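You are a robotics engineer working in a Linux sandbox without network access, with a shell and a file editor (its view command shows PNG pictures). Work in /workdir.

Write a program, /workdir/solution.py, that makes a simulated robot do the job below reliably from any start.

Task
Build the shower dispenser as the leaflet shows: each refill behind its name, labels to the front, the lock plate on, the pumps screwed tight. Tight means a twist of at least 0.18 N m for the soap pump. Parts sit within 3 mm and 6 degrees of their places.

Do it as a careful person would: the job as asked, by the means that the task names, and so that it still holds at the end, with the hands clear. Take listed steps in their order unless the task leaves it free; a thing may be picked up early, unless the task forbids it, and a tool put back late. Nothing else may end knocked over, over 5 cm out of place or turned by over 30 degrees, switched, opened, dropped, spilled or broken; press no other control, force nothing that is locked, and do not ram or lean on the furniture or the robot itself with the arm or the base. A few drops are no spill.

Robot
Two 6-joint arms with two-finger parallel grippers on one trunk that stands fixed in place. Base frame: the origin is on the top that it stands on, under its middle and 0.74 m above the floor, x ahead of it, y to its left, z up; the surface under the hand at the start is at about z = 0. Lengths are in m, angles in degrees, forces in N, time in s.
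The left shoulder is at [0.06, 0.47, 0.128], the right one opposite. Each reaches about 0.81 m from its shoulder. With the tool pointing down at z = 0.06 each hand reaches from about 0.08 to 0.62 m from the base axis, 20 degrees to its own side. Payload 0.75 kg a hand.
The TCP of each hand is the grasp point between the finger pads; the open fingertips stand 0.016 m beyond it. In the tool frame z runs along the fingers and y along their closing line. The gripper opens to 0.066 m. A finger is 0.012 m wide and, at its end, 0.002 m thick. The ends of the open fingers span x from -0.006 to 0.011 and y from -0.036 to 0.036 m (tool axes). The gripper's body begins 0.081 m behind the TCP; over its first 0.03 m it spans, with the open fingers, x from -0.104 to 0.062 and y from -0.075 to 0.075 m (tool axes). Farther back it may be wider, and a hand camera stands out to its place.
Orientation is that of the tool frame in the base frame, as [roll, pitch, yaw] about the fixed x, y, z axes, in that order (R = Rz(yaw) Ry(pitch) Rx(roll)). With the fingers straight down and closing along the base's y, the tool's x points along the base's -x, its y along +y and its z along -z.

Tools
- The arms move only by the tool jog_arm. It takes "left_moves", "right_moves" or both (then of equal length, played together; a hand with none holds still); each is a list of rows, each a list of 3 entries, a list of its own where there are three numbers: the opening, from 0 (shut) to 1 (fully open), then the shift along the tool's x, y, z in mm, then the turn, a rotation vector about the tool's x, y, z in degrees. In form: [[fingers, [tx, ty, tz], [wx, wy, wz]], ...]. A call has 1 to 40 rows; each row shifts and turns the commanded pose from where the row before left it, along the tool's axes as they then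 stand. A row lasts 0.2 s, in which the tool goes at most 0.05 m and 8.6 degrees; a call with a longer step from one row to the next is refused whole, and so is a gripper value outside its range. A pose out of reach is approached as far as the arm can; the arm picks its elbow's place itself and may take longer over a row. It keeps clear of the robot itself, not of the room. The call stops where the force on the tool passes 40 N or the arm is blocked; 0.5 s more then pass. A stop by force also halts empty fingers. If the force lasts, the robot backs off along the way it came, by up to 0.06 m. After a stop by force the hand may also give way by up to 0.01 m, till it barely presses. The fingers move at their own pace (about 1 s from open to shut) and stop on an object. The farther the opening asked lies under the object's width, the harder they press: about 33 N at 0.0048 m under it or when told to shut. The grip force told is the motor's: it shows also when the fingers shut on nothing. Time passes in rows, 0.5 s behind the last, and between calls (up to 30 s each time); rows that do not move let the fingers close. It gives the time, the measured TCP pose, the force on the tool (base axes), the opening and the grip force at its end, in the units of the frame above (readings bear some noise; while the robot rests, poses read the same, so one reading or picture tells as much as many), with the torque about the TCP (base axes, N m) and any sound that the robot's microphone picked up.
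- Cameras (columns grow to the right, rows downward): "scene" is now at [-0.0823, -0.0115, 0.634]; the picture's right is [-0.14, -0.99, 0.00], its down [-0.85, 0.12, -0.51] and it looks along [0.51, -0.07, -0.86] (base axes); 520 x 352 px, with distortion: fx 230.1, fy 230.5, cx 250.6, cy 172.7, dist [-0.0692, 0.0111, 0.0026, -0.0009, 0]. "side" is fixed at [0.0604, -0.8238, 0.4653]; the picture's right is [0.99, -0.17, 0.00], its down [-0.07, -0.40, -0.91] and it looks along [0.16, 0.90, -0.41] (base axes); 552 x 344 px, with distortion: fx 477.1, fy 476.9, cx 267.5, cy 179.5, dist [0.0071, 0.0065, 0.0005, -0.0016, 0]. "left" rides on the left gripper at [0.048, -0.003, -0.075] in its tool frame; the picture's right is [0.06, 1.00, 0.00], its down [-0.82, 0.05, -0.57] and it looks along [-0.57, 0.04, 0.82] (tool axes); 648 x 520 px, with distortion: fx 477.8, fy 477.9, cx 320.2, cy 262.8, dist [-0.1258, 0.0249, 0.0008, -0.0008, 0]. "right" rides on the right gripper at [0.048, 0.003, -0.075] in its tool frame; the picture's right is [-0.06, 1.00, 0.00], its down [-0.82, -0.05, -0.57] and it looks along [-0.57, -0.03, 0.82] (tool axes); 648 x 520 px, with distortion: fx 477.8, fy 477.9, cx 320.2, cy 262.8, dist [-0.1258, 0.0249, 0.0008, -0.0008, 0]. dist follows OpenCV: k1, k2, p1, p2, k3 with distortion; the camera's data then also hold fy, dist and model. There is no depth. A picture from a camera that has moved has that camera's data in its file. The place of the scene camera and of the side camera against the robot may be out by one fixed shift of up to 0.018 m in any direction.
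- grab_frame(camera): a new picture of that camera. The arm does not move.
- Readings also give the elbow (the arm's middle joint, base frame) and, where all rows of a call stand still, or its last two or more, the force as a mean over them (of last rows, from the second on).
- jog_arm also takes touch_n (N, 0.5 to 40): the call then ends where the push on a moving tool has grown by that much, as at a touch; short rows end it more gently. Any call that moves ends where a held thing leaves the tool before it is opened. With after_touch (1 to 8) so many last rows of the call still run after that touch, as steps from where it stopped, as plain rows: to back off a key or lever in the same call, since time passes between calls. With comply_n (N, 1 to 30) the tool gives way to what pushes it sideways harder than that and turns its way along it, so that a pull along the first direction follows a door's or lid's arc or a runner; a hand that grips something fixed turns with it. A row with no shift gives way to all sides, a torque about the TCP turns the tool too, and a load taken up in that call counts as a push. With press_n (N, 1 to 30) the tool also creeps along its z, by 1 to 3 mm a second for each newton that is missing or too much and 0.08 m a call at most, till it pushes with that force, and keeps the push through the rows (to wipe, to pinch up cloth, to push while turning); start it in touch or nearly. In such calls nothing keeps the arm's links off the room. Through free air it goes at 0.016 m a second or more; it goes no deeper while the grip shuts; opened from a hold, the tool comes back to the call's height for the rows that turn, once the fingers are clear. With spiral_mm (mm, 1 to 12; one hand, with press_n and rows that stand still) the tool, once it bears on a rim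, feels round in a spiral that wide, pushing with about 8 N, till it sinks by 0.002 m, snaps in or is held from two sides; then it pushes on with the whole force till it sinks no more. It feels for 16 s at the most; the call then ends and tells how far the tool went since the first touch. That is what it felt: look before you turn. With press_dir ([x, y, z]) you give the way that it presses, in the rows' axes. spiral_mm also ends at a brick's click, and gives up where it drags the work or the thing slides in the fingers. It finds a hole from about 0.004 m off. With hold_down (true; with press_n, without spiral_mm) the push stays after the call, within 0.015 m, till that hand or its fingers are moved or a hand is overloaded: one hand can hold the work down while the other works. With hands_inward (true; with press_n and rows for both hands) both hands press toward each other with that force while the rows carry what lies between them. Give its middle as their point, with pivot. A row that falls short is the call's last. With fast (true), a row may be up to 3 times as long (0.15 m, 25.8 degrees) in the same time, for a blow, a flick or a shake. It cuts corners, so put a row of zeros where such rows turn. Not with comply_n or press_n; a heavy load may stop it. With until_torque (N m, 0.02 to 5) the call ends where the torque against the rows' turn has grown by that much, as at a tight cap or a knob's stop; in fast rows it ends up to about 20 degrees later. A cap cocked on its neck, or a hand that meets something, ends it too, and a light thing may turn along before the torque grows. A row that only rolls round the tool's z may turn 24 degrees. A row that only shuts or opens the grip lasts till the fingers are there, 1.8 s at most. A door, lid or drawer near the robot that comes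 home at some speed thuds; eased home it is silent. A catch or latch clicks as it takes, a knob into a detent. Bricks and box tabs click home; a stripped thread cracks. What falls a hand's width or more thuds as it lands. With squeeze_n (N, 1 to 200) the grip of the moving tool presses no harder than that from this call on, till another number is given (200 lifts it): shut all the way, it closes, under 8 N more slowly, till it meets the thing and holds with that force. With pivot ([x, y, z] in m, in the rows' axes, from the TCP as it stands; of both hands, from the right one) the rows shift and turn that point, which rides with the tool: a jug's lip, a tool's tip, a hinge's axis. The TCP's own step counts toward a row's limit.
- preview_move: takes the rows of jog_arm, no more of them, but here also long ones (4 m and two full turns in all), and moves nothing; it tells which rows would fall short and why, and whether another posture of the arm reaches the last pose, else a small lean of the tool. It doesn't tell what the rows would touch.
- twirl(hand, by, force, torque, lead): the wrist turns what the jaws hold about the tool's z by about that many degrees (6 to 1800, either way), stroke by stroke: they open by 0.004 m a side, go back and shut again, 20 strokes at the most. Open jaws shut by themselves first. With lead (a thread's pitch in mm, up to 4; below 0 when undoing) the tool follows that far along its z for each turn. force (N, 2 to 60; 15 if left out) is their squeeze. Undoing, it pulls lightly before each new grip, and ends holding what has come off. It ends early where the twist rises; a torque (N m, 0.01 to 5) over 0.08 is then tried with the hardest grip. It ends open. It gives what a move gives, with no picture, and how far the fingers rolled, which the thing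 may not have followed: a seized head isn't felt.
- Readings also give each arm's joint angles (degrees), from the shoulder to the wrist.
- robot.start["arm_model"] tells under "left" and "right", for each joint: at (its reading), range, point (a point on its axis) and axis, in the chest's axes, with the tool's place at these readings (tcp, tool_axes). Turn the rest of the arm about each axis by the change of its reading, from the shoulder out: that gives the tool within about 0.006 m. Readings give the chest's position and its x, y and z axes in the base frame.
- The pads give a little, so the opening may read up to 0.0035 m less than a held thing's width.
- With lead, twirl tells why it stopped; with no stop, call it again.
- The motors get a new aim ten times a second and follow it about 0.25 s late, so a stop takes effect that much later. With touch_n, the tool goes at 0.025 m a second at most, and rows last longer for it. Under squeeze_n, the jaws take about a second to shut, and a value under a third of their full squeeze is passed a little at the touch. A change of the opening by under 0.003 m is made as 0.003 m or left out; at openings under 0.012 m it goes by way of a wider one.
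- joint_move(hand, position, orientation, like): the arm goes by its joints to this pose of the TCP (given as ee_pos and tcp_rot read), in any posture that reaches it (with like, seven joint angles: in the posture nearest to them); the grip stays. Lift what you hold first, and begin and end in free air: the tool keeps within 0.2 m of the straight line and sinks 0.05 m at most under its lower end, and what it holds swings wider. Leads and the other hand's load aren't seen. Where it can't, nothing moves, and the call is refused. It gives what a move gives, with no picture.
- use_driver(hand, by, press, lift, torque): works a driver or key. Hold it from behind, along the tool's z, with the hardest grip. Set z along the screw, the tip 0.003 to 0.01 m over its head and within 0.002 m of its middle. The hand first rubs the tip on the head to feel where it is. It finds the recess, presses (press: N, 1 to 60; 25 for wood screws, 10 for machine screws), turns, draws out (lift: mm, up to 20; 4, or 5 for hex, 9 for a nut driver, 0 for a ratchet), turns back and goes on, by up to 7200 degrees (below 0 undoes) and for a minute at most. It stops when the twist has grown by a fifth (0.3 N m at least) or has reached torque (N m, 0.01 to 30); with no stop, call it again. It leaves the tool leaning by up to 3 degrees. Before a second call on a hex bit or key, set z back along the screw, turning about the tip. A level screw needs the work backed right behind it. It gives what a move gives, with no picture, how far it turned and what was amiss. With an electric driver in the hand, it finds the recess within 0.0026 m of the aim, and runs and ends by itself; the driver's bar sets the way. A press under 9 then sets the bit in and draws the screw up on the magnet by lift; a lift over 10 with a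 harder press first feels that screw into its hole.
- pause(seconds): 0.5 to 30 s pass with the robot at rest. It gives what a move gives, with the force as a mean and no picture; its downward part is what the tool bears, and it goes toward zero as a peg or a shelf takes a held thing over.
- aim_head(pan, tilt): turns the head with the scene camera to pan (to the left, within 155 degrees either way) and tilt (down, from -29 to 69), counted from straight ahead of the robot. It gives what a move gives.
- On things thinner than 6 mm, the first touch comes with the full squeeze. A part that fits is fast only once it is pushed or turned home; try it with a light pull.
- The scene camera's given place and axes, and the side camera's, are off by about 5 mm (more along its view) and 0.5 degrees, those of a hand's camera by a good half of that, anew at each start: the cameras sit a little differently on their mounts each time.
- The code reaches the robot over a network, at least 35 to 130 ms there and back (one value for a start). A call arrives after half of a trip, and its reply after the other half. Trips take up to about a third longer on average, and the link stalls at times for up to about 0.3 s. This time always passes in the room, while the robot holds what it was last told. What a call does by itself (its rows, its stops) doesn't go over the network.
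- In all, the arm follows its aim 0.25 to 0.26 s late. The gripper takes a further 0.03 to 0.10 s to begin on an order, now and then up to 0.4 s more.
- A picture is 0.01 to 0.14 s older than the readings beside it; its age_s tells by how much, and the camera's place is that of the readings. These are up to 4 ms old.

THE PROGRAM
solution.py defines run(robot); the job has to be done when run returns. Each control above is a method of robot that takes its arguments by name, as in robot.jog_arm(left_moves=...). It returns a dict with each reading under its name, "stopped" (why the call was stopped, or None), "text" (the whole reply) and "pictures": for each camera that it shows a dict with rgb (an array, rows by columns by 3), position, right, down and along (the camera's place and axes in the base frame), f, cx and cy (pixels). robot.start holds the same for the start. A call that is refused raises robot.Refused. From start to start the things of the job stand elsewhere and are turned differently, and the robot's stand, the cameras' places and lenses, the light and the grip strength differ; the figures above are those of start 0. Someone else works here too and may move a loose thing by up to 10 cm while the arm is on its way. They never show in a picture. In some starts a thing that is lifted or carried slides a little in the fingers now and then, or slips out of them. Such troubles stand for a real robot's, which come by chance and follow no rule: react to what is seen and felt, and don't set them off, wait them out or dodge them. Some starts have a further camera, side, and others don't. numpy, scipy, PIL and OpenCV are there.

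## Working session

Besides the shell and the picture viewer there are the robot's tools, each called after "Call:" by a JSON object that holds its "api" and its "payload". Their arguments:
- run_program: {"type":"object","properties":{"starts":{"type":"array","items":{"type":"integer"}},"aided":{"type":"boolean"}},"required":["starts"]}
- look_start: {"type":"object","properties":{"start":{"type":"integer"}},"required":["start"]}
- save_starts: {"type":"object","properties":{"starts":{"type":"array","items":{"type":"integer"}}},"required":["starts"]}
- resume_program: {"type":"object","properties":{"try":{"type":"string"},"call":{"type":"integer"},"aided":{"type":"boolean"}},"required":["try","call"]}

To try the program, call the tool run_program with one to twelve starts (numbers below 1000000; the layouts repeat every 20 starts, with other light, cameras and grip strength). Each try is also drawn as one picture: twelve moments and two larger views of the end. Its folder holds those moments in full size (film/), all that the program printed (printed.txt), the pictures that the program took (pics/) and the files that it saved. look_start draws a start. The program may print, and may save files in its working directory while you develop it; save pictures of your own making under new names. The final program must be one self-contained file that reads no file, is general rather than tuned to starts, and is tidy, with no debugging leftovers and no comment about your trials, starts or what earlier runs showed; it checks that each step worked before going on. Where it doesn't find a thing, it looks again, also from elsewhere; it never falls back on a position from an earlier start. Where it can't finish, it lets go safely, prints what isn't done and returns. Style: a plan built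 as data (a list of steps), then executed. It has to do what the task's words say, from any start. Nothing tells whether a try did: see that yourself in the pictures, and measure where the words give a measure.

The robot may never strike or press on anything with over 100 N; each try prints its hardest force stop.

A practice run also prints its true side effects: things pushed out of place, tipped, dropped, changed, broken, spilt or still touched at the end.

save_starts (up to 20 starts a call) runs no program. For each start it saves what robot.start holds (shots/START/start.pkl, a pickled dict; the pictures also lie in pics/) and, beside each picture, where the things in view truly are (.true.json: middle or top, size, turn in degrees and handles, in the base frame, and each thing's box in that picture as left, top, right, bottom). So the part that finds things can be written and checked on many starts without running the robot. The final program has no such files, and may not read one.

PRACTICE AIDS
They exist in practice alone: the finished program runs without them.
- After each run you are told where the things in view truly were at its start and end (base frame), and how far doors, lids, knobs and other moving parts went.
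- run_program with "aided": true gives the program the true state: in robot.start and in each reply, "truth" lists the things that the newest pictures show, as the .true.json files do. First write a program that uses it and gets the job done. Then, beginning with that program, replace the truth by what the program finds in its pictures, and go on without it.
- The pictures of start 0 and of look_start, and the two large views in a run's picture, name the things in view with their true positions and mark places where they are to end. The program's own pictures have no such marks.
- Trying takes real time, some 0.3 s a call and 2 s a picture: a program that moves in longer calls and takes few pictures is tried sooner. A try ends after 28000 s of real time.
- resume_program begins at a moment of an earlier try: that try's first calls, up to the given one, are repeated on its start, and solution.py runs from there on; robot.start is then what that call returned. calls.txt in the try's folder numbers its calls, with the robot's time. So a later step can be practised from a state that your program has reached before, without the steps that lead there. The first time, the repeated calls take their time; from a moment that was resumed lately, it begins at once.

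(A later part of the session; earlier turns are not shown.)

```bash
cd /workdir; cat src/e_room.py src/f_plan.py
```

```text
# ---------------------------------------------------------------- the things of the job and their places

ON_TABLE = spread(3, 3, 0.2, 0.1, 0.1, 2)
LYING = turned(X * np.pi / 2)
COLLAR = 0.087
LOOSE_PUMP, TIGHT_PUMP = 0.038, 0.032
INKED = 0.12


def rest(T, turn, turn_step, step, sigma=ON_TABLE):
    """A way of lying on the table: the pose, the turns and the grid step to try it at, and its doubt."""
    return T, DEG * np.arange(0, turn, turn_step), step, sigma


RESTS = {
    "leaflet": [rest(turned(Z * -135 * DEG) @ turned(X * -30 * DEG), 90, 4, 0.012, spread(3, 3, 2, 1, 1, 2))],
    "holder": [rest(np.eye(4), 180, 5, 0.01)],
    "stand": [rest(np.eye(4), 180, 9, 0.01)],
    "bottle": [rest(np.eye(4), 90, 18, 0.008),
               rest(pose(0.0239 * Z) @ LYING @ pose(-0.05 * Z), 360, 12, 0.008, spread(3, 3, 2, 2, 2, 3))],
    "plate": [rest(pose(0.016 * Z), 180, 5, 0.008, spread(3, 3, 2, 2, 2, 2)),
              rest(np.eye(4), 180, 5, 0.008, spread(3, 3, 2, 2, 2, 2))],
    "pump": [rest(pose(0.0154 * Z) @ LYING @ turned(Z * roll * DEG) @ pose(-COLLAR * Z), 360, 12, 0.006,
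                  spread(3, 3, 3, 6, 6, 6)) for roll in (-67, 67)],
}
SOUGHT = {"lock plate": plate_shape(CREAM), "pump": pump_shape(DARK),
          **{name: bottle_shape(refill["tint"]) for name, refill in REFILLS.items()}}


class Room(World):
    """All things, and the places that they can take."""

    def __init__(self):
        super().__init__()
        for kind, table in (("fixture", FIXTURES), ("wall", WALLS)):
            for name, (position, shape) in table.items():
                Thing(self, name, kind, shape).put(Place(None, pose(position), np.full(6, 1e-6)))
        self.leaflet = Thing(self, "leaflet", "leaflet", leaflet_shape())
        self.holder = Thing(self, "holder", "holder", holder_shape())
        self.stand = Thing(self, "pump stand", "stand", stand_shape())
        self.bottles = [Thing(self, name, "bottle", bottle_shape()) for name in REFILLS]
        self.plate = Thing(self, "lock plate", "plate", plate_shape())
        self.pumps = [Thing(self, "pump", "pump", pump_shape()) for _ in REFILLS]
        self.plate_rest = Thing(self, "plate rest", "fixture", PLATE_REST)
        self.parts = [self.leaflet, self.holder, self.stand, *self.bottles, self.plate, *self.pumps]
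        self.front = None
        self.pocket_of = {}
        self.ink = {bottle: {} for bottle in self.bottles}

    def note_found(self, thing):
        """A bottle that is found anew may show any face; a plate that is found raised lies on its rest."""
        if thing.kind == "bottle":
            self.ink[thing] = {}
        if thing is self.plate and not self.plate_rest.place and thing.parent is None and thing.pose()[2, 3] > 0.008:
            self.plate_rest.put(Place(None, thing.pose(), np.full(6, 1e-6)))

    def redraw_holder(self):
        """Fits the holder's shape to what is known of its front and to what stands in it."""
        filled = [PITCH * round(bottle.local[0, 3] / MM / PITCH) for bottle in self.bottles
                  if bottle.parent is self.holder]
        self.holder.shape = holder_shape([] if self.front is None else [-np.cos(self.front)], filled)

    def label_turn(self, bottle):
        """The turn from a bottle's -y face to the one with its label; None while that isn't known."""
        ink = {face: np.median(readings) for face, readings in self.ink[bottle].items()}
        inked = [face for face in ink if ink[face] > INKED]
        unread = [face for face in range(4) if face not in ink]
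        if inked or len(unread) == 1:
            return np.pi / 2 * (max(inked, key=ink.get) if inked else unread[0])
        return None

    def pocket(self, x, turn):
        return Place(self.holder, pose(MM * np.array([x, 0, POCKET_FLOOR])) @ turned(Z * turn),
                     spread(1, 1, 2, 1, 1, 1.5), 0.026)

    def own_pocket(self, bottle):
        return self.pocket(self.pocket_of[bottle.name], self.front - self.label_turn(bottle))

    def plate_seat(self, turn):
        return Place(self.holder, pose(POST_SHOULDER * MM * Z) @ turned(Z * turn), spread(1, 1, 3, 1, 1, 1), 0.024)

    def neck(self, bottle, turn, cost=0):
        """The place of a loose pump on a bottle, its spout turned that far from the front."""
        turn += self.front - heading(bottle.local)
        return Place(bottle, pose(LOOSE_PUMP * Z) @ turned(Z * turn), spread(1, 1, 3, 1.5, 1.5, 5), 0.081, cost)

    def stand_holes(self, pump):
        """The free holes of the stand, each with several ways for the spout to point."""
        taken = [other.local[1, 3] for other in self.pumps if other is not pump and other.parent is self.stand]
        return [Place(self.stand, pose((0, y * MM, 0.012)) @ turned(Z * turn * DEG), spread(2, 2, 1, 2, 2, 12), 0.062)
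                for y in STAND_HOLES if all(abs(y * MM - other) > 0.03 for other in taken)
                for turn in range(0, 360, 30)]

    def pump_on(self, bottle):
        return next((pump for pump in self.pumps if pump.parent is bottle), None)

    def pinned(self, thing):
        """Whether a part that was put on later keeps a thing in the holder."""
        over = {"bottle": self.plate.parent is self.holder, "plate": any(map(self.pump_on, self.bottles))}
        return thing.parent is self.holder and over[thing.kind]

    def sockets(self, thing):
        """The places on other things in which a thing may be found."""
        places = []
        if thing.kind == "pump" and self.stand.place:
            places += self.stand_holes(thing)
        if self.front is not None and self.holder.place:
            if thing.kind == "pump":
                places += [self.neck(bottle, turn * DEG) for bottle in self.bottles for turn in range(0, 360, 20)
                           if bottle.parent is self.holder and self.pump_on(bottle) in (None, thing)]
            if thing.kind == "bottle":
                places += [self.pocket(x, 0) for x in POCKETS]
            if thing.kind == "plate":
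                places += [self.plate_seat(0)]
        return places

    def gap(self, thing, T):
        """How far a thing's edges, at the pose T, are from all else."""
        points = apply(T, thing.shape.table[::3, :3])
        return min(other.shape.distance(apply(inv(other.pose()), points)).min()
                   for other in self.things() if not other.rides_on(thing))

    def stops(self, thing):
        """Places at which a thing can be set down to be taken anew, the nearest first."""
        if thing.kind == "pump":
            return self.stand_holes(thing)
        places = []
        for x, y, turn in itertools.product(np.arange(0.08, 0.45, 0.04), np.arange(-0.32, 0.37, 0.04), range(8)):
            T = pose((x, y, 0)) @ turned(Z * turn * np.pi / 4)
            gap = self.gap(thing, T)
            if gap > 0.02:
                cost = 2 * apart(T, thing.pose())[0] + max(1 - gap / 0.06, 0)
                places.append(Place(None, T, ON_TABLE, 0, cost))
        return sorted(places, key=lambda place: place.cost)


# ---------------------------------------------------------------- finding grasps and routes

WIDTH = {"bottle": 0.0478, "plate": 0.0414, "pump": 0.0308}
SPARE = 0.018
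HOVER = 0.014
WRIST_REACH = 0.592
STROKE_STEP = 7.5


def link_balls(side, q):
    """Balls along the upper arm, round its cranked end and along the forearm."""
    _, axes, (shoulder, _, elbow, wrist, _, _) = chain(side, q)
    corner = shoulder + rot(axes[1] * q[1]) @ (UPPER_ARM[2] * Z)
    centres = np.r_[np.linspace(shoulder, corner, 9)[4:], np.linspace(elbow, wrist, 9)]
    return np.c_[centres, np.full(len(centres), 0.034)]


def moved_balls(T, balls):
    return np.c_[apply(T, balls[:, :3]), balls[:, 3]]


def arm_balls(side, poses, opening, carried=None):
    """For each pose of the tool, balls that fill the arm and what it carries (a thing and its pose in the hand)."""
    hand = np.r_[finger_balls(opening), HAND_BALLS]
    if carried:
        hand = np.r_[hand, moved_balls(carried[1], CARRIED_BALLS[carried[0].kind])]
    return np.array([np.r_[moved_balls(T, hand), link_balls(side, inverse(side, T))] for T in poses])


def clearance(arm, poses, opening, carried=None, ignore=()):
    """For each pose of the tool, the least gap between the arm with what it carries and the room."""
    balls = arm_balls(arm.side, poses, opening, carried)
    points, radii = balls[..., :3], balls[..., 3]
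    gaps = np.minimum(points[..., 2] - radii, 0.08)
    for thing in arm.world.things():
        if thing not in ignore and not thing.rides_on(arm.tool) and not (carried and thing is carried[0]):
            local = apply(inv(thing.pose()), points)
            near = thing.shape.near(local, 0.08)
            if near.any():
                gaps[near] = np.minimum(gaps[near], thing.shape.distance(local[near]) - radii[near])
    return gaps.min(1)


def joint_room(arm, poses):
    return min(room_in_joints(arm.joints.angles_for(T)) for T in poses)


def sweep(side, start, goal, turns=0):
    """Poses from start to goal: the wrist swings round the shoulder, the tool turns about the vertical."""
    ends = []
    for T in (start, goal):
        x, y, z = T[:3, 3] - WRIST_TO_TCP * T[:3, 2] - SHOULDER[side]
        ends.append(np.array([np.arctan2(y, x), np.hypot(x, y), z]))
    yaw = heading(goal[:3, :3] @ start[:3, :3].T)
    lean = rotvec(rot(-Z * yaw) @ goal[:3, :3] @ start[:3, :3].T)
    yaw += 2 * np.pi * turns
    way = ends[1] - ends[0]
    length = np.linalg.norm(way * (max(ends[0][1], ends[1][1]) + 0.1, 1, 1))
    count = int(max(length / 0.025, np.hypot(yaw, 1.5 * np.linalg.norm(lean)) / (7 * DEG))) + 1
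    poses = []
    for share in np.arange(1, count + 1) / count:
        azimuth, out, height = ends[0] + share * way
        R = rot(Z * yaw * share) @ rot(lean * share) @ start[:3, :3]
        wrist = SHOULDER[side] + (out * np.cos(azimuth), out * np.sin(azimuth), height)
        poses.append(pose(wrist + WRIST_TO_TCP * R[:, 2], R))
    return poses


def overhead(side, T, height, swing=0):
    """The pose T brought up to a height, swung round the shoulder and drawn in where it is out of reach."""
    T = raised(T, max(height - T[2, 3], 0))
    wrist = T[:3, 3] - WRIST_TO_TCP * T[:3, 2] - SHOULDER[side]
    out = min(np.hypot(*wrist[:2]), np.sqrt(max(WRIST_REACH ** 2 - wrist[2] ** 2, 0.04)))
    shift = rot(Z * swing) @ unit(wrist * (1, 1, 0)) * out - wrist * (1, 1, 0)
    return pose(shift) @ T


def backed(arm, T, distance=0.05):
    """The tool drawn back along its axis, and leant toward the shoulder where that is out of reach."""
    T = T @ pose(-distance * Z)
    axis = np.cross(Z, unit((SHOULDER[arm.side] - T[:3, 3]) * (1, 1, 0)))
    leans = [about(apply(T, PAD), axis * lean * DEG) @ T for lean in range(0, 9, 2)]
    return next((lean for lean in leans if arm.joints.angles_for(lean)[2] > 31 * DEG), leans[-1])


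def route(arm, start, goal, opening, carried=None, height=0, margins=(0.025, 0.012, 0.004)):
    """Legs of poses that lead from start to goal, at least that high and clear of everything, or None."""
    ends = clearance(arm, [start, goal], opening, carried)
    first = arm.joints.angles_for(start)
    spare = min(room_in_joints(first), 0) - 2 * DEG
    routes = []
    for swing, rise in itertools.product((0, 0.15, -0.15), (None, 0, 0.04, 0.08, 0.12, 0.17)):
        stops = [start, goal]
        if rise is not None:
            level = max(start[2, 3], goal[2, 3], height) + rise
            stops[1:1] = [overhead(arm.side, start, level), overhead(arm.side, goal, level, swing)]
        elif swing or min(start[2, 3], goal[2, 3]) < height:
            continue
        for turns in (0, 1, -1):
            legs = [sweep(arm.side, a, b, turns * (i == len(stops) // 2 - 1))
                    for i, (a, b) in enumerate(itertools.pairwise(stops))]
            poses = sum(legs, [])
            angles = np.array([first] + [arm.joints.angles_for(T) for T in poses])
            if min(map(room_in_joints, angles)) > spare and abs(np.diff(angles, axis=0)).max() < 30 * DEG:
                break
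        else:
            continue
        gaps = clearance(arm, poses, opening, carried)
        eased = [np.linalg.norm([T[:3, 3] - end[:3, 3] for T in poses], axis=1) * 0.2 + gap - 0.002
                 for end, gap in zip((start, goal), ends)]
        margin = np.where(gaps < np.minimum(*eased), gaps, np.inf).min()
        if margin >= margins[0]:
            return legs
        routes.append((margin, legs))
    return next((legs for least in margins for margin, legs in routes if margin >= least), None)


def grasp_at(point, azimuth, tilt):
    """The tool's pose that has the pads on a point, turned about z and tilted about the closing line."""
    return pose(point) @ turned(Z * azimuth * DEG) @ DOWN @ turned(Y * tilt * DEG) @ pose(-PAD)


def clears_spout(grasp):
    fingers = np.vstack([finger_balls(WIDTH["pump"] + more) for more in (0, SPARE / 2, SPARE)])
    return (SPOUT.distance(apply(grasp, fingers[:, :3])) - fingers[:, 3]).min() > 0.005


@functools.cache
def grasps(kind):
    """The tool's possible poses in a thing's frame, each after its cost."""
    heights, azimuths, tilts = {
        "bottle": ([0.078], range(0, 360, 90), range(-60, 61, 10)),
        "plate": ([0.006, 0.0095], (0, 180), range(-40, 41, 10)),
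        "pump": ([COLLAR], range(0, 360, 15), range(-70, 71, 10)),
    }[kind]
    choices = [((tilt / 40) ** 2 + 300 * (height - heights[0]), grasp_at(height * Z, azimuth, tilt))
               for height, azimuth, tilt in itertools.product(heights, azimuths, tilts)]
    return [(cost, grasp) for cost, grasp in choices if kind != "pump" or clears_spout(grasp)]


def shortfall(value, ample):
    return max(1 - value / ample, 0) ** 2


def holds(choices, thing, T, depth):
    """Those choices (cost, arm, grasp) by which a thing at the pose T can be taken or set down."""
    for cost, arm, grasp in choices:
        poses = [T @ grasp, raised(T @ grasp, depth + HOVER)]
        if joint_room(arm, poses) > 2 * DEG:
            poses += [backed(arm, poses[0], distance) for distance in (0.025, 0.05)]
            room = joint_room(arm, poses)
            gap = clearance(arm, poses, WIDTH[thing.kind] + SPARE, ignore=(thing,)).min()
            if room > 2 * DEG and gap > -0.004:
                yield cost + shortfall(room, 20 * DEG) + shortfall(gap, 0.008), arm, grasp


def plan_move(arms, thing, places, stops=()):
    """The cost, arm, grasp and place of the best move to one of the places; None if there is none.

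    With stops, the move leads to one of them from which a second move gets to one of the places.
    """
    choices = [(cost + 0.2 * arm.parked, arm, grasp) for arm in arms for cost, grasp in grasps(thing.kind)]
    holder = next((arm for arm in arms if thing.parent is arm.tool), None)
    taken = ([(0, holder, inv(thing.local))] if holder
             else cheapest(holds(choices, thing, thing.pose(), thing.place.depth)))

    def moves_to(place, among):
        return [(cost + place.cost, arm, grasp, place)
                for cost, arm, grasp in holds(among, thing, place.pose(), place.depth)]

    moves = []
    if stops:
        given = cheapest((move[:3] for place in places for move in moves_to(place, choices)), 40)
        for stop in stops[:300]:
            first = cheapest(moves_to(stop, taken[:40]), 2)
            second = cheapest(moves_to(stop, given), 1) if first and places else [(0,)]
            moves += [(move[0] + then[0], *move[1:]) for move in first for then in second]
            if len(moves) >= 30:
                break
    else:
        moves = [move for place in places for move in moves_to(place, taken)]
    for cost, arm, grasp, place in cheapest(moves, 25):
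        lifted = arm.pose() if holder else raised(thing.pose() @ grasp, thing.place.depth + HOVER)
        hover = raised(place.pose() @ grasp, place.depth + HOVER)
        if route(arm, lifted, hover, WIDTH[thing.kind], (thing, inv(grasp))):
            return cost, arm, grasp, place
    return None


def upright_at(pump):
    """The frame that stands upright under a pump's collar and is turned as the pump is."""
    return pose(apply(pump.pose(), COLLAR * Z) - COLLAR * Z) @ turned(Z * heading(pump.pose()))


def plan_stroke(arms, pump, wanted, slip=0):
    """The arm, the grasp and the degrees of the best clockwise stroke; the fingers may slip by so much."""
    T, count, strokes = upright_at(pump), int(360 / STROKE_STEP), []
    for arm, tilt in itertools.product(arms, range(-40, 41, 10)):
        ring = [grasp_at(COLLAR * Z, -i * STROKE_STEP, tilt) for i in range(count)]
        rooms = np.array([joint_room(arm, [T @ grasp, backed(arm, T @ grasp)]) for grasp in ring])
        fine, gaps = rooms > 3 * DEG, np.zeros(count)
        if not fine.any():
            continue
        poses = [P for grasp in itertools.compress(ring, fine) for P in (T @ grasp, backed(arm, T @ grasp, 0.025))]
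        gaps[fine] = clearance(arm, poses, WIDTH["pump"] + SPARE, ignore=(pump,)).reshape(-1, 2).min(1)
        fine &= gaps > 0.002
        clear = np.array([clears_spout(grasp) for grasp in ring])
        for first in np.flatnonzero(fine):
            if np.roll(clear, -first)[:int(slip / STROKE_STEP) + 1].all():
                steps = min(np.roll(fine, -first).argmin(), int(np.ceil(wanted / STROKE_STEP)) + 1)
                turn = min((steps - 1) * STROKE_STEP, wanted)
                strain = (shortfall(np.roll(rooms, -first)[:steps].min(), 15 * DEG)
                          + shortfall(np.roll(gaps, -first)[:steps].min(), 0.008))
                aside = abs(np.cos(first * STROKE_STEP * DEG + slip * DEG / 2))
                strokes.append((1.5 * abs(tilt) + 30 * (arm.parked + strain + aside) - turn, arm, ring[first], turn))
    return next((stroke[1:] for stroke in cheapest(strokes) if stroke[3] >= min(wanted, 30)), None)


def vantages(arm, point, facing, rng, distances=(0.19, 0.28)):
    """Poses of the tool, after their costs, whose camera looks at a point, from the side it faces if given."""
    for _ in range(500):
        lean = rot(X * rng.normal(0, 15 * DEG)) @ rot(Y * rng.uniform(-45 * DEG, 20 * DEG))
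        R = rot(Z * rng.uniform(-np.pi, np.pi)) @ DOWN[:3, :3] @ lean
        sight = R @ rot(-Y * rng.uniform(17, 28 if facing is None else 40) * DEG) @ Z
        if facing is None or dot(sight, facing) < -0.5:
            T = pose(point - rng.uniform(*distances) * sight - R @ arm.camera.local[:3, 3], R)
            angles = arm.joints.angles_for(T)
            if room_in_joints(angles) > 6 * DEG:
                way = abs(angles - arm.joints.angles).max() / np.pi + arm.parked
                yield way + (angle_between(R[:, 2], -Z) / (60 * DEG)) ** 2 + rng.uniform(0, 0.5), arm, T
```

```bash
cd /workdir; cat src/g_arm.py src/h_eyes.py
```

```text
# ---------------------------------------------------------------- moving an arm

FULL_OPENING = 0.066
SLACK = DEG * np.array([0.25, 0.5, 0.38, 0.17, 0.12, 0.27])
LEAST_TURN = DEG * np.array([0.04, 0.08, 0.08, 0.15, 0.12, 0.2])
PARKED = {side: pose((0.33, 0.39 * k, 0.28)) @ turned(Z * -15 * k * DEG) @ DOWN
          for side, k in (("left", 1), ("right", -1))}


class Trouble(Exception):
    """What keeps a step from going on."""


def tool_reading(reply, side):
    roll, pitch, yaw = DEG * np.array(reply[side + "_tcp_rot"])
    return pose(reply[side + "_ee_pos"], rot(Z * yaw) @ rot(Y * pitch) @ rot(X * roll))


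class Arm:
    """Moves one arm to true poses, allowing for the sag and the friction of its joints."""

    def __init__(self, robot, world, side):
        self.robot, self.world, self.side = robot, world, side
        self.mount = inv(tool_reading(robot.start, side)) @ picture_pose(robot.start["pictures"][side])
        self.joints = Joints(world, side)
        self.tool = Frame(world, self.joints, np.eye(4), PLAY)
        self.camera = Frame(world, self.tool, self.mount, spread(3.5, 3.5, 3.5, 0.3, 0.3, 0.3))
        self.grip, self.sag, self.parked, self.other = 1.0, np.zeros(6), False, None
        self.note(robot.start)
        self.restart()

    def note(self, reply):
        self.reply = reply
        self.opening = reply[self.side + "_opening"]
        self.joints.angles = inverse(self.side, tool_reading(reply, self.side))
        self.tool.seat(self.joints, np.eye(4), PLAY)

    def restart(self):
        """After a stop, the robot aims at where it stands."""
        self.aim, self.sense = self.joints.angles.copy(), np.zeros(6)

    def pose(self):
        return self.tool.pose()

    def view(self):
        picture = self.robot.grab_frame(camera=self.side)["pictures"][self.side]
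        self.joints.angles = inverse(self.side, picture_pose(picture) @ inv(self.mount))
        self.tool.seat(self.joints, np.eye(4), PLAY)
        return View(picture, self.camera)

    def load(self):
        return next((thing for thing in self.world.things() if thing.parent is self.tool), None)

    def carried(self):
        return self.load() and (self.load(), self.load().local)

    def balls(self):
        return arm_balls(self.side, [self.pose()], self.opening)[0]

    def jog(self, rows, **options):
        """Runs the rows; False if they ended on the torque asked for."""
        for first in range(0, len(rows), 40):
            try:
                self.note(self.robot.jog_arm(**{self.side + "_moves": rows[first:first + 40]}, **options))
            except self.robot.Refused as refusal:
                self.restart()
                raise Trouble(refusal) from None
            stop, load = self.reply["stopped"], self.load()
            if stop:
                self.restart()
            if load and self.opening < 0.004:
                load.lose()
                raise Trouble(f"the {load.name} slipped out of the fingers")
            if stop and "torque" not in stop:
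                raise Trouble(stop)
            if stop:
                return False
        return True

    def follow(self, waypoints, free=True, **options):
        """Goes through joint readings, a row each. In free air it learns the sag from where it ends."""
        start = last = self.joints.angles
        rows, moved = [], np.zeros(6, bool)
        for q in waypoints:
            moving = abs(q - last) > LEAST_TURN
            moved |= moving
            self.sense = np.where(moving, np.sign(q - last), self.sense)
            last = np.where(moving, q, last)
            aim = np.where(moving, q + self.sag + self.sense * SLACK, self.aim)
            step = log(inv(forward(self.side, self.aim)) @ forward(self.side, aim))
            count = int(max(np.linalg.norm(step[:3]) / 0.042, np.linalg.norm(step[3:]) / (7.8 * DEG))) + 1
            for a, b in itertools.pairwise(np.linspace(self.aim, aim, count + 1)):
                step = log(inv(forward(self.side, a)) @ forward(self.side, b))
                rows.append([self.grip, (step[:3] / MM).tolist(), (step[3:] / DEG).tolist()])
            self.aim = aim
        if not self.jog(rows + [[self.grip, [0, 0, 0], [0, 0, 0]]], **options):
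            return False
        if free:
            gain = 0.9 if abs(last - start).max() > 10 * DEG else 0.6
            self.sag += moved * gain * (self.aim - self.joints.angles - self.sense * SLACK - self.sag)
        return True

    def go(self, poses, **options):
        return self.follow([self.joints.angles_for(T) for T in poses], **options)

    def straight(self, goal, step=0.012, **options):
        start = self.joints.pose()
        way = log(inv(start) @ goal)
        count = int(max(np.linalg.norm(way[:3]) / step, np.linalg.norm(way[3:]) / (5 * DEG))) + 1
        return self.go([start @ exp(way * (i + 1) / count) for i in range(count)], **options)

    def miss(self, goal, point):
        """How far a point of the tool is from where it would be at the goal."""
        return apply(goal, point) - apply(self.joints.pose(), point)

    def settle(self, goal, point=PAD, tolerance=1.2 * MM, tries=6):
        """Brings a point of the tool to its place; the wrist is left alone while it is nearly right."""
        for _ in range(tries):
            q = self.joints.angles_for(goal)
            calm = (abs(q - self.joints.angles) < 0.6 * DEG) & (np.arange(6) > 2)
            if calm[3:].all() and np.linalg.norm(self.miss(goal, point) * (1, 1, 0.5)) < tolerance:
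                break
            q[calm] = self.joints.angles[calm]
            T, axes, points = chain(self.side, q + self.joints.offsets)
            lever = np.cross(axes, apply(T, point) - points)[:3].T
            error = apply(inv(self.joints.footing()) @ goal, point) - apply(T, point)
            q[:3] += np.linalg.solve(lever.T @ lever + 1e-4 * np.eye(3), lever.T @ error)
            self.follow([q])

        grip = float(np.clip(opening / FULL_OPENING, 0, 1))
        if grip != self.grip:
            self.grip = grip
            self.jog([[grip, [0, 0, 0], [0, 0, 0]]] * 2)

    def open_wide(self):
        self.set_grip(FULL_OPENING)

    def way_to(self, goal, height=0):
        return route(self, self.pose(), goal, self.opening, self.carried(), height)

    def travel(self, goal, height=0):
        """Goes to a pose round all that is in the way, once the other arm has made room."""
        legs = self.way_to(goal, height)
        if legs is None:
            raise Trouble("no clear way was found")
        if goal is not PARKED[self.side]:
            self.other.park()
        self.parked = goal is PARKED[self.side]
        for leg in legs:
            if len(leg) > 1 or apart(self.pose(), leg[0])[0] > 0.004 or leg is legs[-1]:
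                self.go(leg)

    def park(self):
        if not self.parked:
            self.travel(PARKED[self.side], height=0.24)


# ---------------------------------------------------------------- looking

HEAD_AIMS = ((0, 62), (30, 60), (-30, 60))
OVERVIEWS = ((0.28, 0.25), (0.14, 0.14), (0.36, 0.06), (0.36, -0.06), (0.14, -0.14), (0.28, -0.3))
SURE, MATCHED, MISSING = 0.62, 0.47, 0.35
IN_GRIP = {"bottle": spread(2, 0.4, 2, 0.4, 2.5, 0.35), "plate": spread(2, 0.4, 2, 2.5, 2.5, 1),
           "pump": spread(2, 0.5, 2, 2.5, 2.5, 2.5)}


def play_of(thing):
    """How far a thing may have shifted unseen."""
    if thing.held():
        return 3 * IN_GRIP[thing.kind]
    if thing.kind == "pump":
        return spread(3, 3, 4, 4, 4, 30)
    if thing.parent:
        return spread(0.7, 0.7, 4, 1.5, 1.5, 1.5)
    return spread(5, 5, 0, 0, 0, 4) if thing.kind in ("holder", "stand") else spread(5, 5, 3, 3, 3, 5)


class Eyes:
    """Finds the things, keeps their poses true and reads their labels."""

    def __init__(self, robot, room, arms):
        self.robot, self.room, self.arms = robot, room, arms
        self.head, self.aim = Frame(room, None, np.eye(4), PLAY), None
        self.rng = np.random.default_rng(0)
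        self.signs, self.unfound = {0: {}, np.pi: {}}, set()
        self.close_looks = {arm: [] for arm in arms}

    def refit(self, view, thing, fit):
        """A clearly better fit, if the thing, what it stands in or the camera may have shifted; else the old one."""
        before = self.room.covariance.copy()
        thing.loosen(play_of(thing))
        if thing.parent and not thing.held():
            thing.root().loosen(play_of(thing.root()))
        (view.camera.parent or view.camera).loosen(4 * PLAY)
        wide = self.room.fit(view, thing)
        if wide and wide["score"] > max(fit["score"] + 0.1, MATCHED) and wide["count"] > 0.8 * fit["count"]:
            return wide
        self.room.covariance = before
        return fit

    def track(self, view, doubted=()):
        """Corrects the poses by a picture, and gives the score of each thing that should show in it."""
        room, scores = self.room, {}
        things = [thing for thing in room.parts if thing.place and thing is not room.leaflet]
        sizes = {thing: len(view.outline(thing.shape, room.relation(thing, view.camera)[0],
                                         room.screens(view, thing))["points"]) for thing in things}
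        for thing in sorted(things, key=lambda thing: -sizes[thing]):
            fit = room.fit(view, thing) if sizes[thing] >= 30 else None
            if fit and (thing in doubted or (fit["score"] < MATCHED and view.share(thing.shape, fit) > 0.6)):
                fit = self.refit(view, thing, fit)
            if fit:
                scores[thing] = fit["score"]
                if fit["score"] > MATCHED:
                    room.learn(thing, view.camera, fit)
        return scores

    def read(self, view, thing):
        """Notes what shows of a bottle's label or of the holder's names."""
        T, others = self.room.relation(thing, view.camera)[0], self.room.screens(view, thing)
        if thing.kind == "holder":
            for turn, x in itertools.product(self.signs, POCKETS):
                light = view.patch(T @ pose(x * MM * X) @ turned(Z * turn), SIGN, others)
                if light is not None:
                    self.signs[turn][x] = refill_of_hue(hue_of(light))
        if thing.kind == "bottle" and np.linalg.norm(T[:3, 3]) < 0.38:
            for face in range(4):
                light = view.patch(T @ turned(Z * face * np.pi / 2), LABEL, others)
                if light is not None:
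                    white = refill_of_hue(hue_of(light)) == "conditioner"
                    ink = ink_in(light) if thing.name == "conditioner" else float(white)
                    self.room.ink[thing].setdefault(face, []).append(ink)

    def hand_view(self, arm):
        self.room.redraw_holder()
        view = arm.view()
        view.cover_fingers(arm.opening)
        view.cover_balls(arm.other.balls())
        return view

    def scene_view(self, aim=HEAD_AIMS[0]):
        self.room.redraw_holder()
        if aim != self.aim:
            self.robot.aim_head(pan=aim[0], tilt=aim[1])
        picture = self.robot.grab_frame(camera="scene")["pictures"]["scene"]
        if aim != self.aim:
            self.head.seat(None, picture_pose(picture), spread(11, 11, 12, 0.5, 0.5, 0.5))
        view = View(picture, self.head)
        for arm in self.arms:
            view.cover_balls(arm.balls())
        if aim != self.aim:
            self.track(view)
        self.aim = aim
        return view

    def see_fingers(self, arm):
        """Finds where a hand's camera sits from the look of the open fingers."""
        fit = arm.view().fit(finger_shape(arm.opening), self.room.relation(arm.tool, arm.camera)[0],
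                             self.room.doubt(arm.tool, arm.camera))
        if fit and fit["score"] > MATCHED:
            self.room.learn(arm.tool, arm.camera, fit)
            return True
        return False

    def look(self, arm, *subjects):
        """Looks with a hand's camera, and makes sure that the subjects are where they should be."""
        view = self.hand_view(arm)
        scores = self.track(view, subjects)
        for thing in scores:
            if scores[thing] > MATCHED:
                self.read(view, thing)
        for thing in subjects:
            if scores.get(thing, 1) < MISSING:
                if not thing.held():
                    thing.lose()
                raise Trouble(f"the {thing.name} is not where it was")
        return scores

    def glance(self):
        """Makes sure by the head's camera that nothing on the table has been moved."""
        view, room = self.scene_view(), self.room
        for thing in room.parts:
            if thing.place and thing.parent is None:
                fit = room.fit(view, thing, spread(3, 3, 1, 0.5, 0.5, 1))
                if fit and fit["score"] < SURE and view.share(thing.shape, fit) > 0.5:
                    merit, _, best = self.detect(view, thing)
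                    better = merit > MATCHED and best["score"] > fit["score"] + 0.15
                    if better and apart(view.camera.pose() @ best["pose"], thing.pose())[0] < 0.01:
                        thing.loosen(play_of(thing))
                    elif better or fit["score"] < MISSING:
                        thing.lose()
                        raise Trouble(f"the {thing.name} has been moved")

    def go_and_see(self, arms, points, facing=None, **options):
        """Takes a hand to a vantage from which all the points show."""
        things = [(thing.shape, inv(thing.pose())) for thing in self.room.things()] if len(points) > 1 else []
        choices = [choice for arm in arms if not arm.load()
                   for choice in vantages(arm, np.mean(points, 0), facing, self.rng, **options)]
        for _, arm, T in cheapest(choices):
            eye = apply(T, arm.camera.local[:3, 3])
            if (not any(shape.hides(apply(back, points), apply(back, eye)).any() for shape, back in things)
                    and clearance(arm, [T], FULL_OPENING)[0] > 0.03 and arm.way_to(T)):
                arm.open_wide()
                arm.travel(T)
                return arm
        return None

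    def inspect(self, arm, thing):
        """Looks at a thing from close by."""
        if not self.go_and_see([arm], [thing.middle()]):
            raise Trouble(f"the {thing.name} can't be looked at")
        if self.look(arm, thing).get(thing, 0) > MATCHED:
            self.close_looks[arm].append(thing)

    def inspect_field(self, thing, T, field):
        """Looks at a field that faces -y in the frame T of a thing; False if there is no vantage."""
        T = thing.pose() @ T
        corners = [(x * field["half"][0], -field["out"] - 3, field["height"] + z * field["half"][1])
                   for x, z in itertools.product((-1.4, 0, 1.4), (-1.2, 1.2))]
        arm = self.go_and_see(self.arms, apply(T, MM * np.array(corners)), -T[:3, 1])
        if arm:
            self.look(arm, thing)
        return arm is not None

    def peek(self, arm, base):
        """Looks at the holder or the stand from a little aside, past the thing in the hand."""
        view, room = self.hand_view(arm), self.room

        def edges_seen(shift):
            T = pose(-shift) @ base.pose()
            return len(view.outline(base.shape, inv(view.camera.pose()) @ T, room.screens(view, base, T))["points"])

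        shifts = self.rng.uniform((-0.08, -0.08, 0), (0.08, 0.08, 0.05), (40, 3))
        for shift in sorted(shifts, key=edges_seen, reverse=True):
            T = pose(shift) @ arm.pose()
            if joint_room(arm, [T]) > 4 * DEG and clearance(arm, [T], arm.opening, arm.carried())[0] > 0.01:
                with contextlib.suppress(Trouble):
                    arm.travel(T)
                self.look(arm, base)
                return

    def match(self, view, thing, place):
        """The merit of a place for a thing, the place and the fit there."""
        T = place.pose()
        shape = thing.shape if place.parent is self.room.holder else SOUGHT.get(thing.name, thing.shape)
        doubt = level_doubt(T, np.hypot(place.sigma, spread(5, 5, 6, 1.5, 1.5, 4)))
        fit = view.fit(shape, inv(view.camera.pose()) @ T, doubt, self.room.screens(view, thing, T))
        if not fit or (thing.kind == "bottle" and refill_of_hue(hue_of(view.inside(fit["edges"]))) != thing.name):
            return 0, place, fit
        return fit["score"] * min(view.share(shape, fit) / 0.7, 1) ** 0.5, place, fit

    def detect(self, view, thing):
        """The best match for a thing anywhere in the picture."""
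        room = self.room
        matches = [(0, None, None)] + [self.match(view, thing, place) for place in room.sockets(thing)]
        clear = view.without(other for other in room.things() if other.kind != "wall" and not other.rides_on(thing))
        for resting, yaws, step, sigma in RESTS[thing.kind]:
            if max(match[0] for match in matches) > SURE:
                break
            poses = clear.scan(SOUGHT.get(thing.name, thing.shape), resting, yaws, step)
            poses = (T for T in poses if thing is room.leaflet or room.gap(thing, T) > -0.012)
            for T in itertools.islice(poses, 12):
                if thing.kind in ("holder", "stand") and dot(T[:3, 0], thing.pose()[:3, 0]) < 0:
                    T = T @ turned(Z * np.pi)
                matches.append(self.match(view, thing, Place(None, T, sigma)))
        return max(matches, key=lambda match: match[0])

    def find(self, view, thing, least):
        merit, place, fit = self.detect(view, thing)
        if merit > least:
            thing.put(place)
            if place.parent is None:
                thing.loosen(spread(30, 30, 0, 0, 0, 15))
            self.room.learn(thing, view.camera, fit)
            thing.loosen(place.sigma / 2)
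            self.room.note_found(thing)
            self.read(view, thing)
        return merit > least

    def overviews(self):
        """One picture of the table after another: from the head, then from the hands."""
        for aim in HEAD_AIMS:
            yield self.scene_view(aim)
        for x, y in OVERVIEWS:
            arm = self.go_and_see([self.arms[y < 0]], [(x, y, 0.03)], distances=(0.28, 0.36))
            if arm:
                view = self.hand_view(arm)
                self.track(view)
                yield view

    def locate(self):
        """Finds whatever isn't located."""
        lost = [thing for thing in self.room.parts if not thing.place and thing not in self.unfound]
        if not lost:
            return
        for arm in self.arms:
            arm.park()
        for view in self.overviews():
            least, absent = SURE if view.camera is self.head else MATCHED + 0.05, set()
            for thing in lost:
                if not thing.place and thing.name not in absent and not self.find(view, thing, least):
                    absent.add(thing.name)
            if all(thing.place for thing in lost):
                return
        self.unfound.update(thing for thing in lost if not thing.place)
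```

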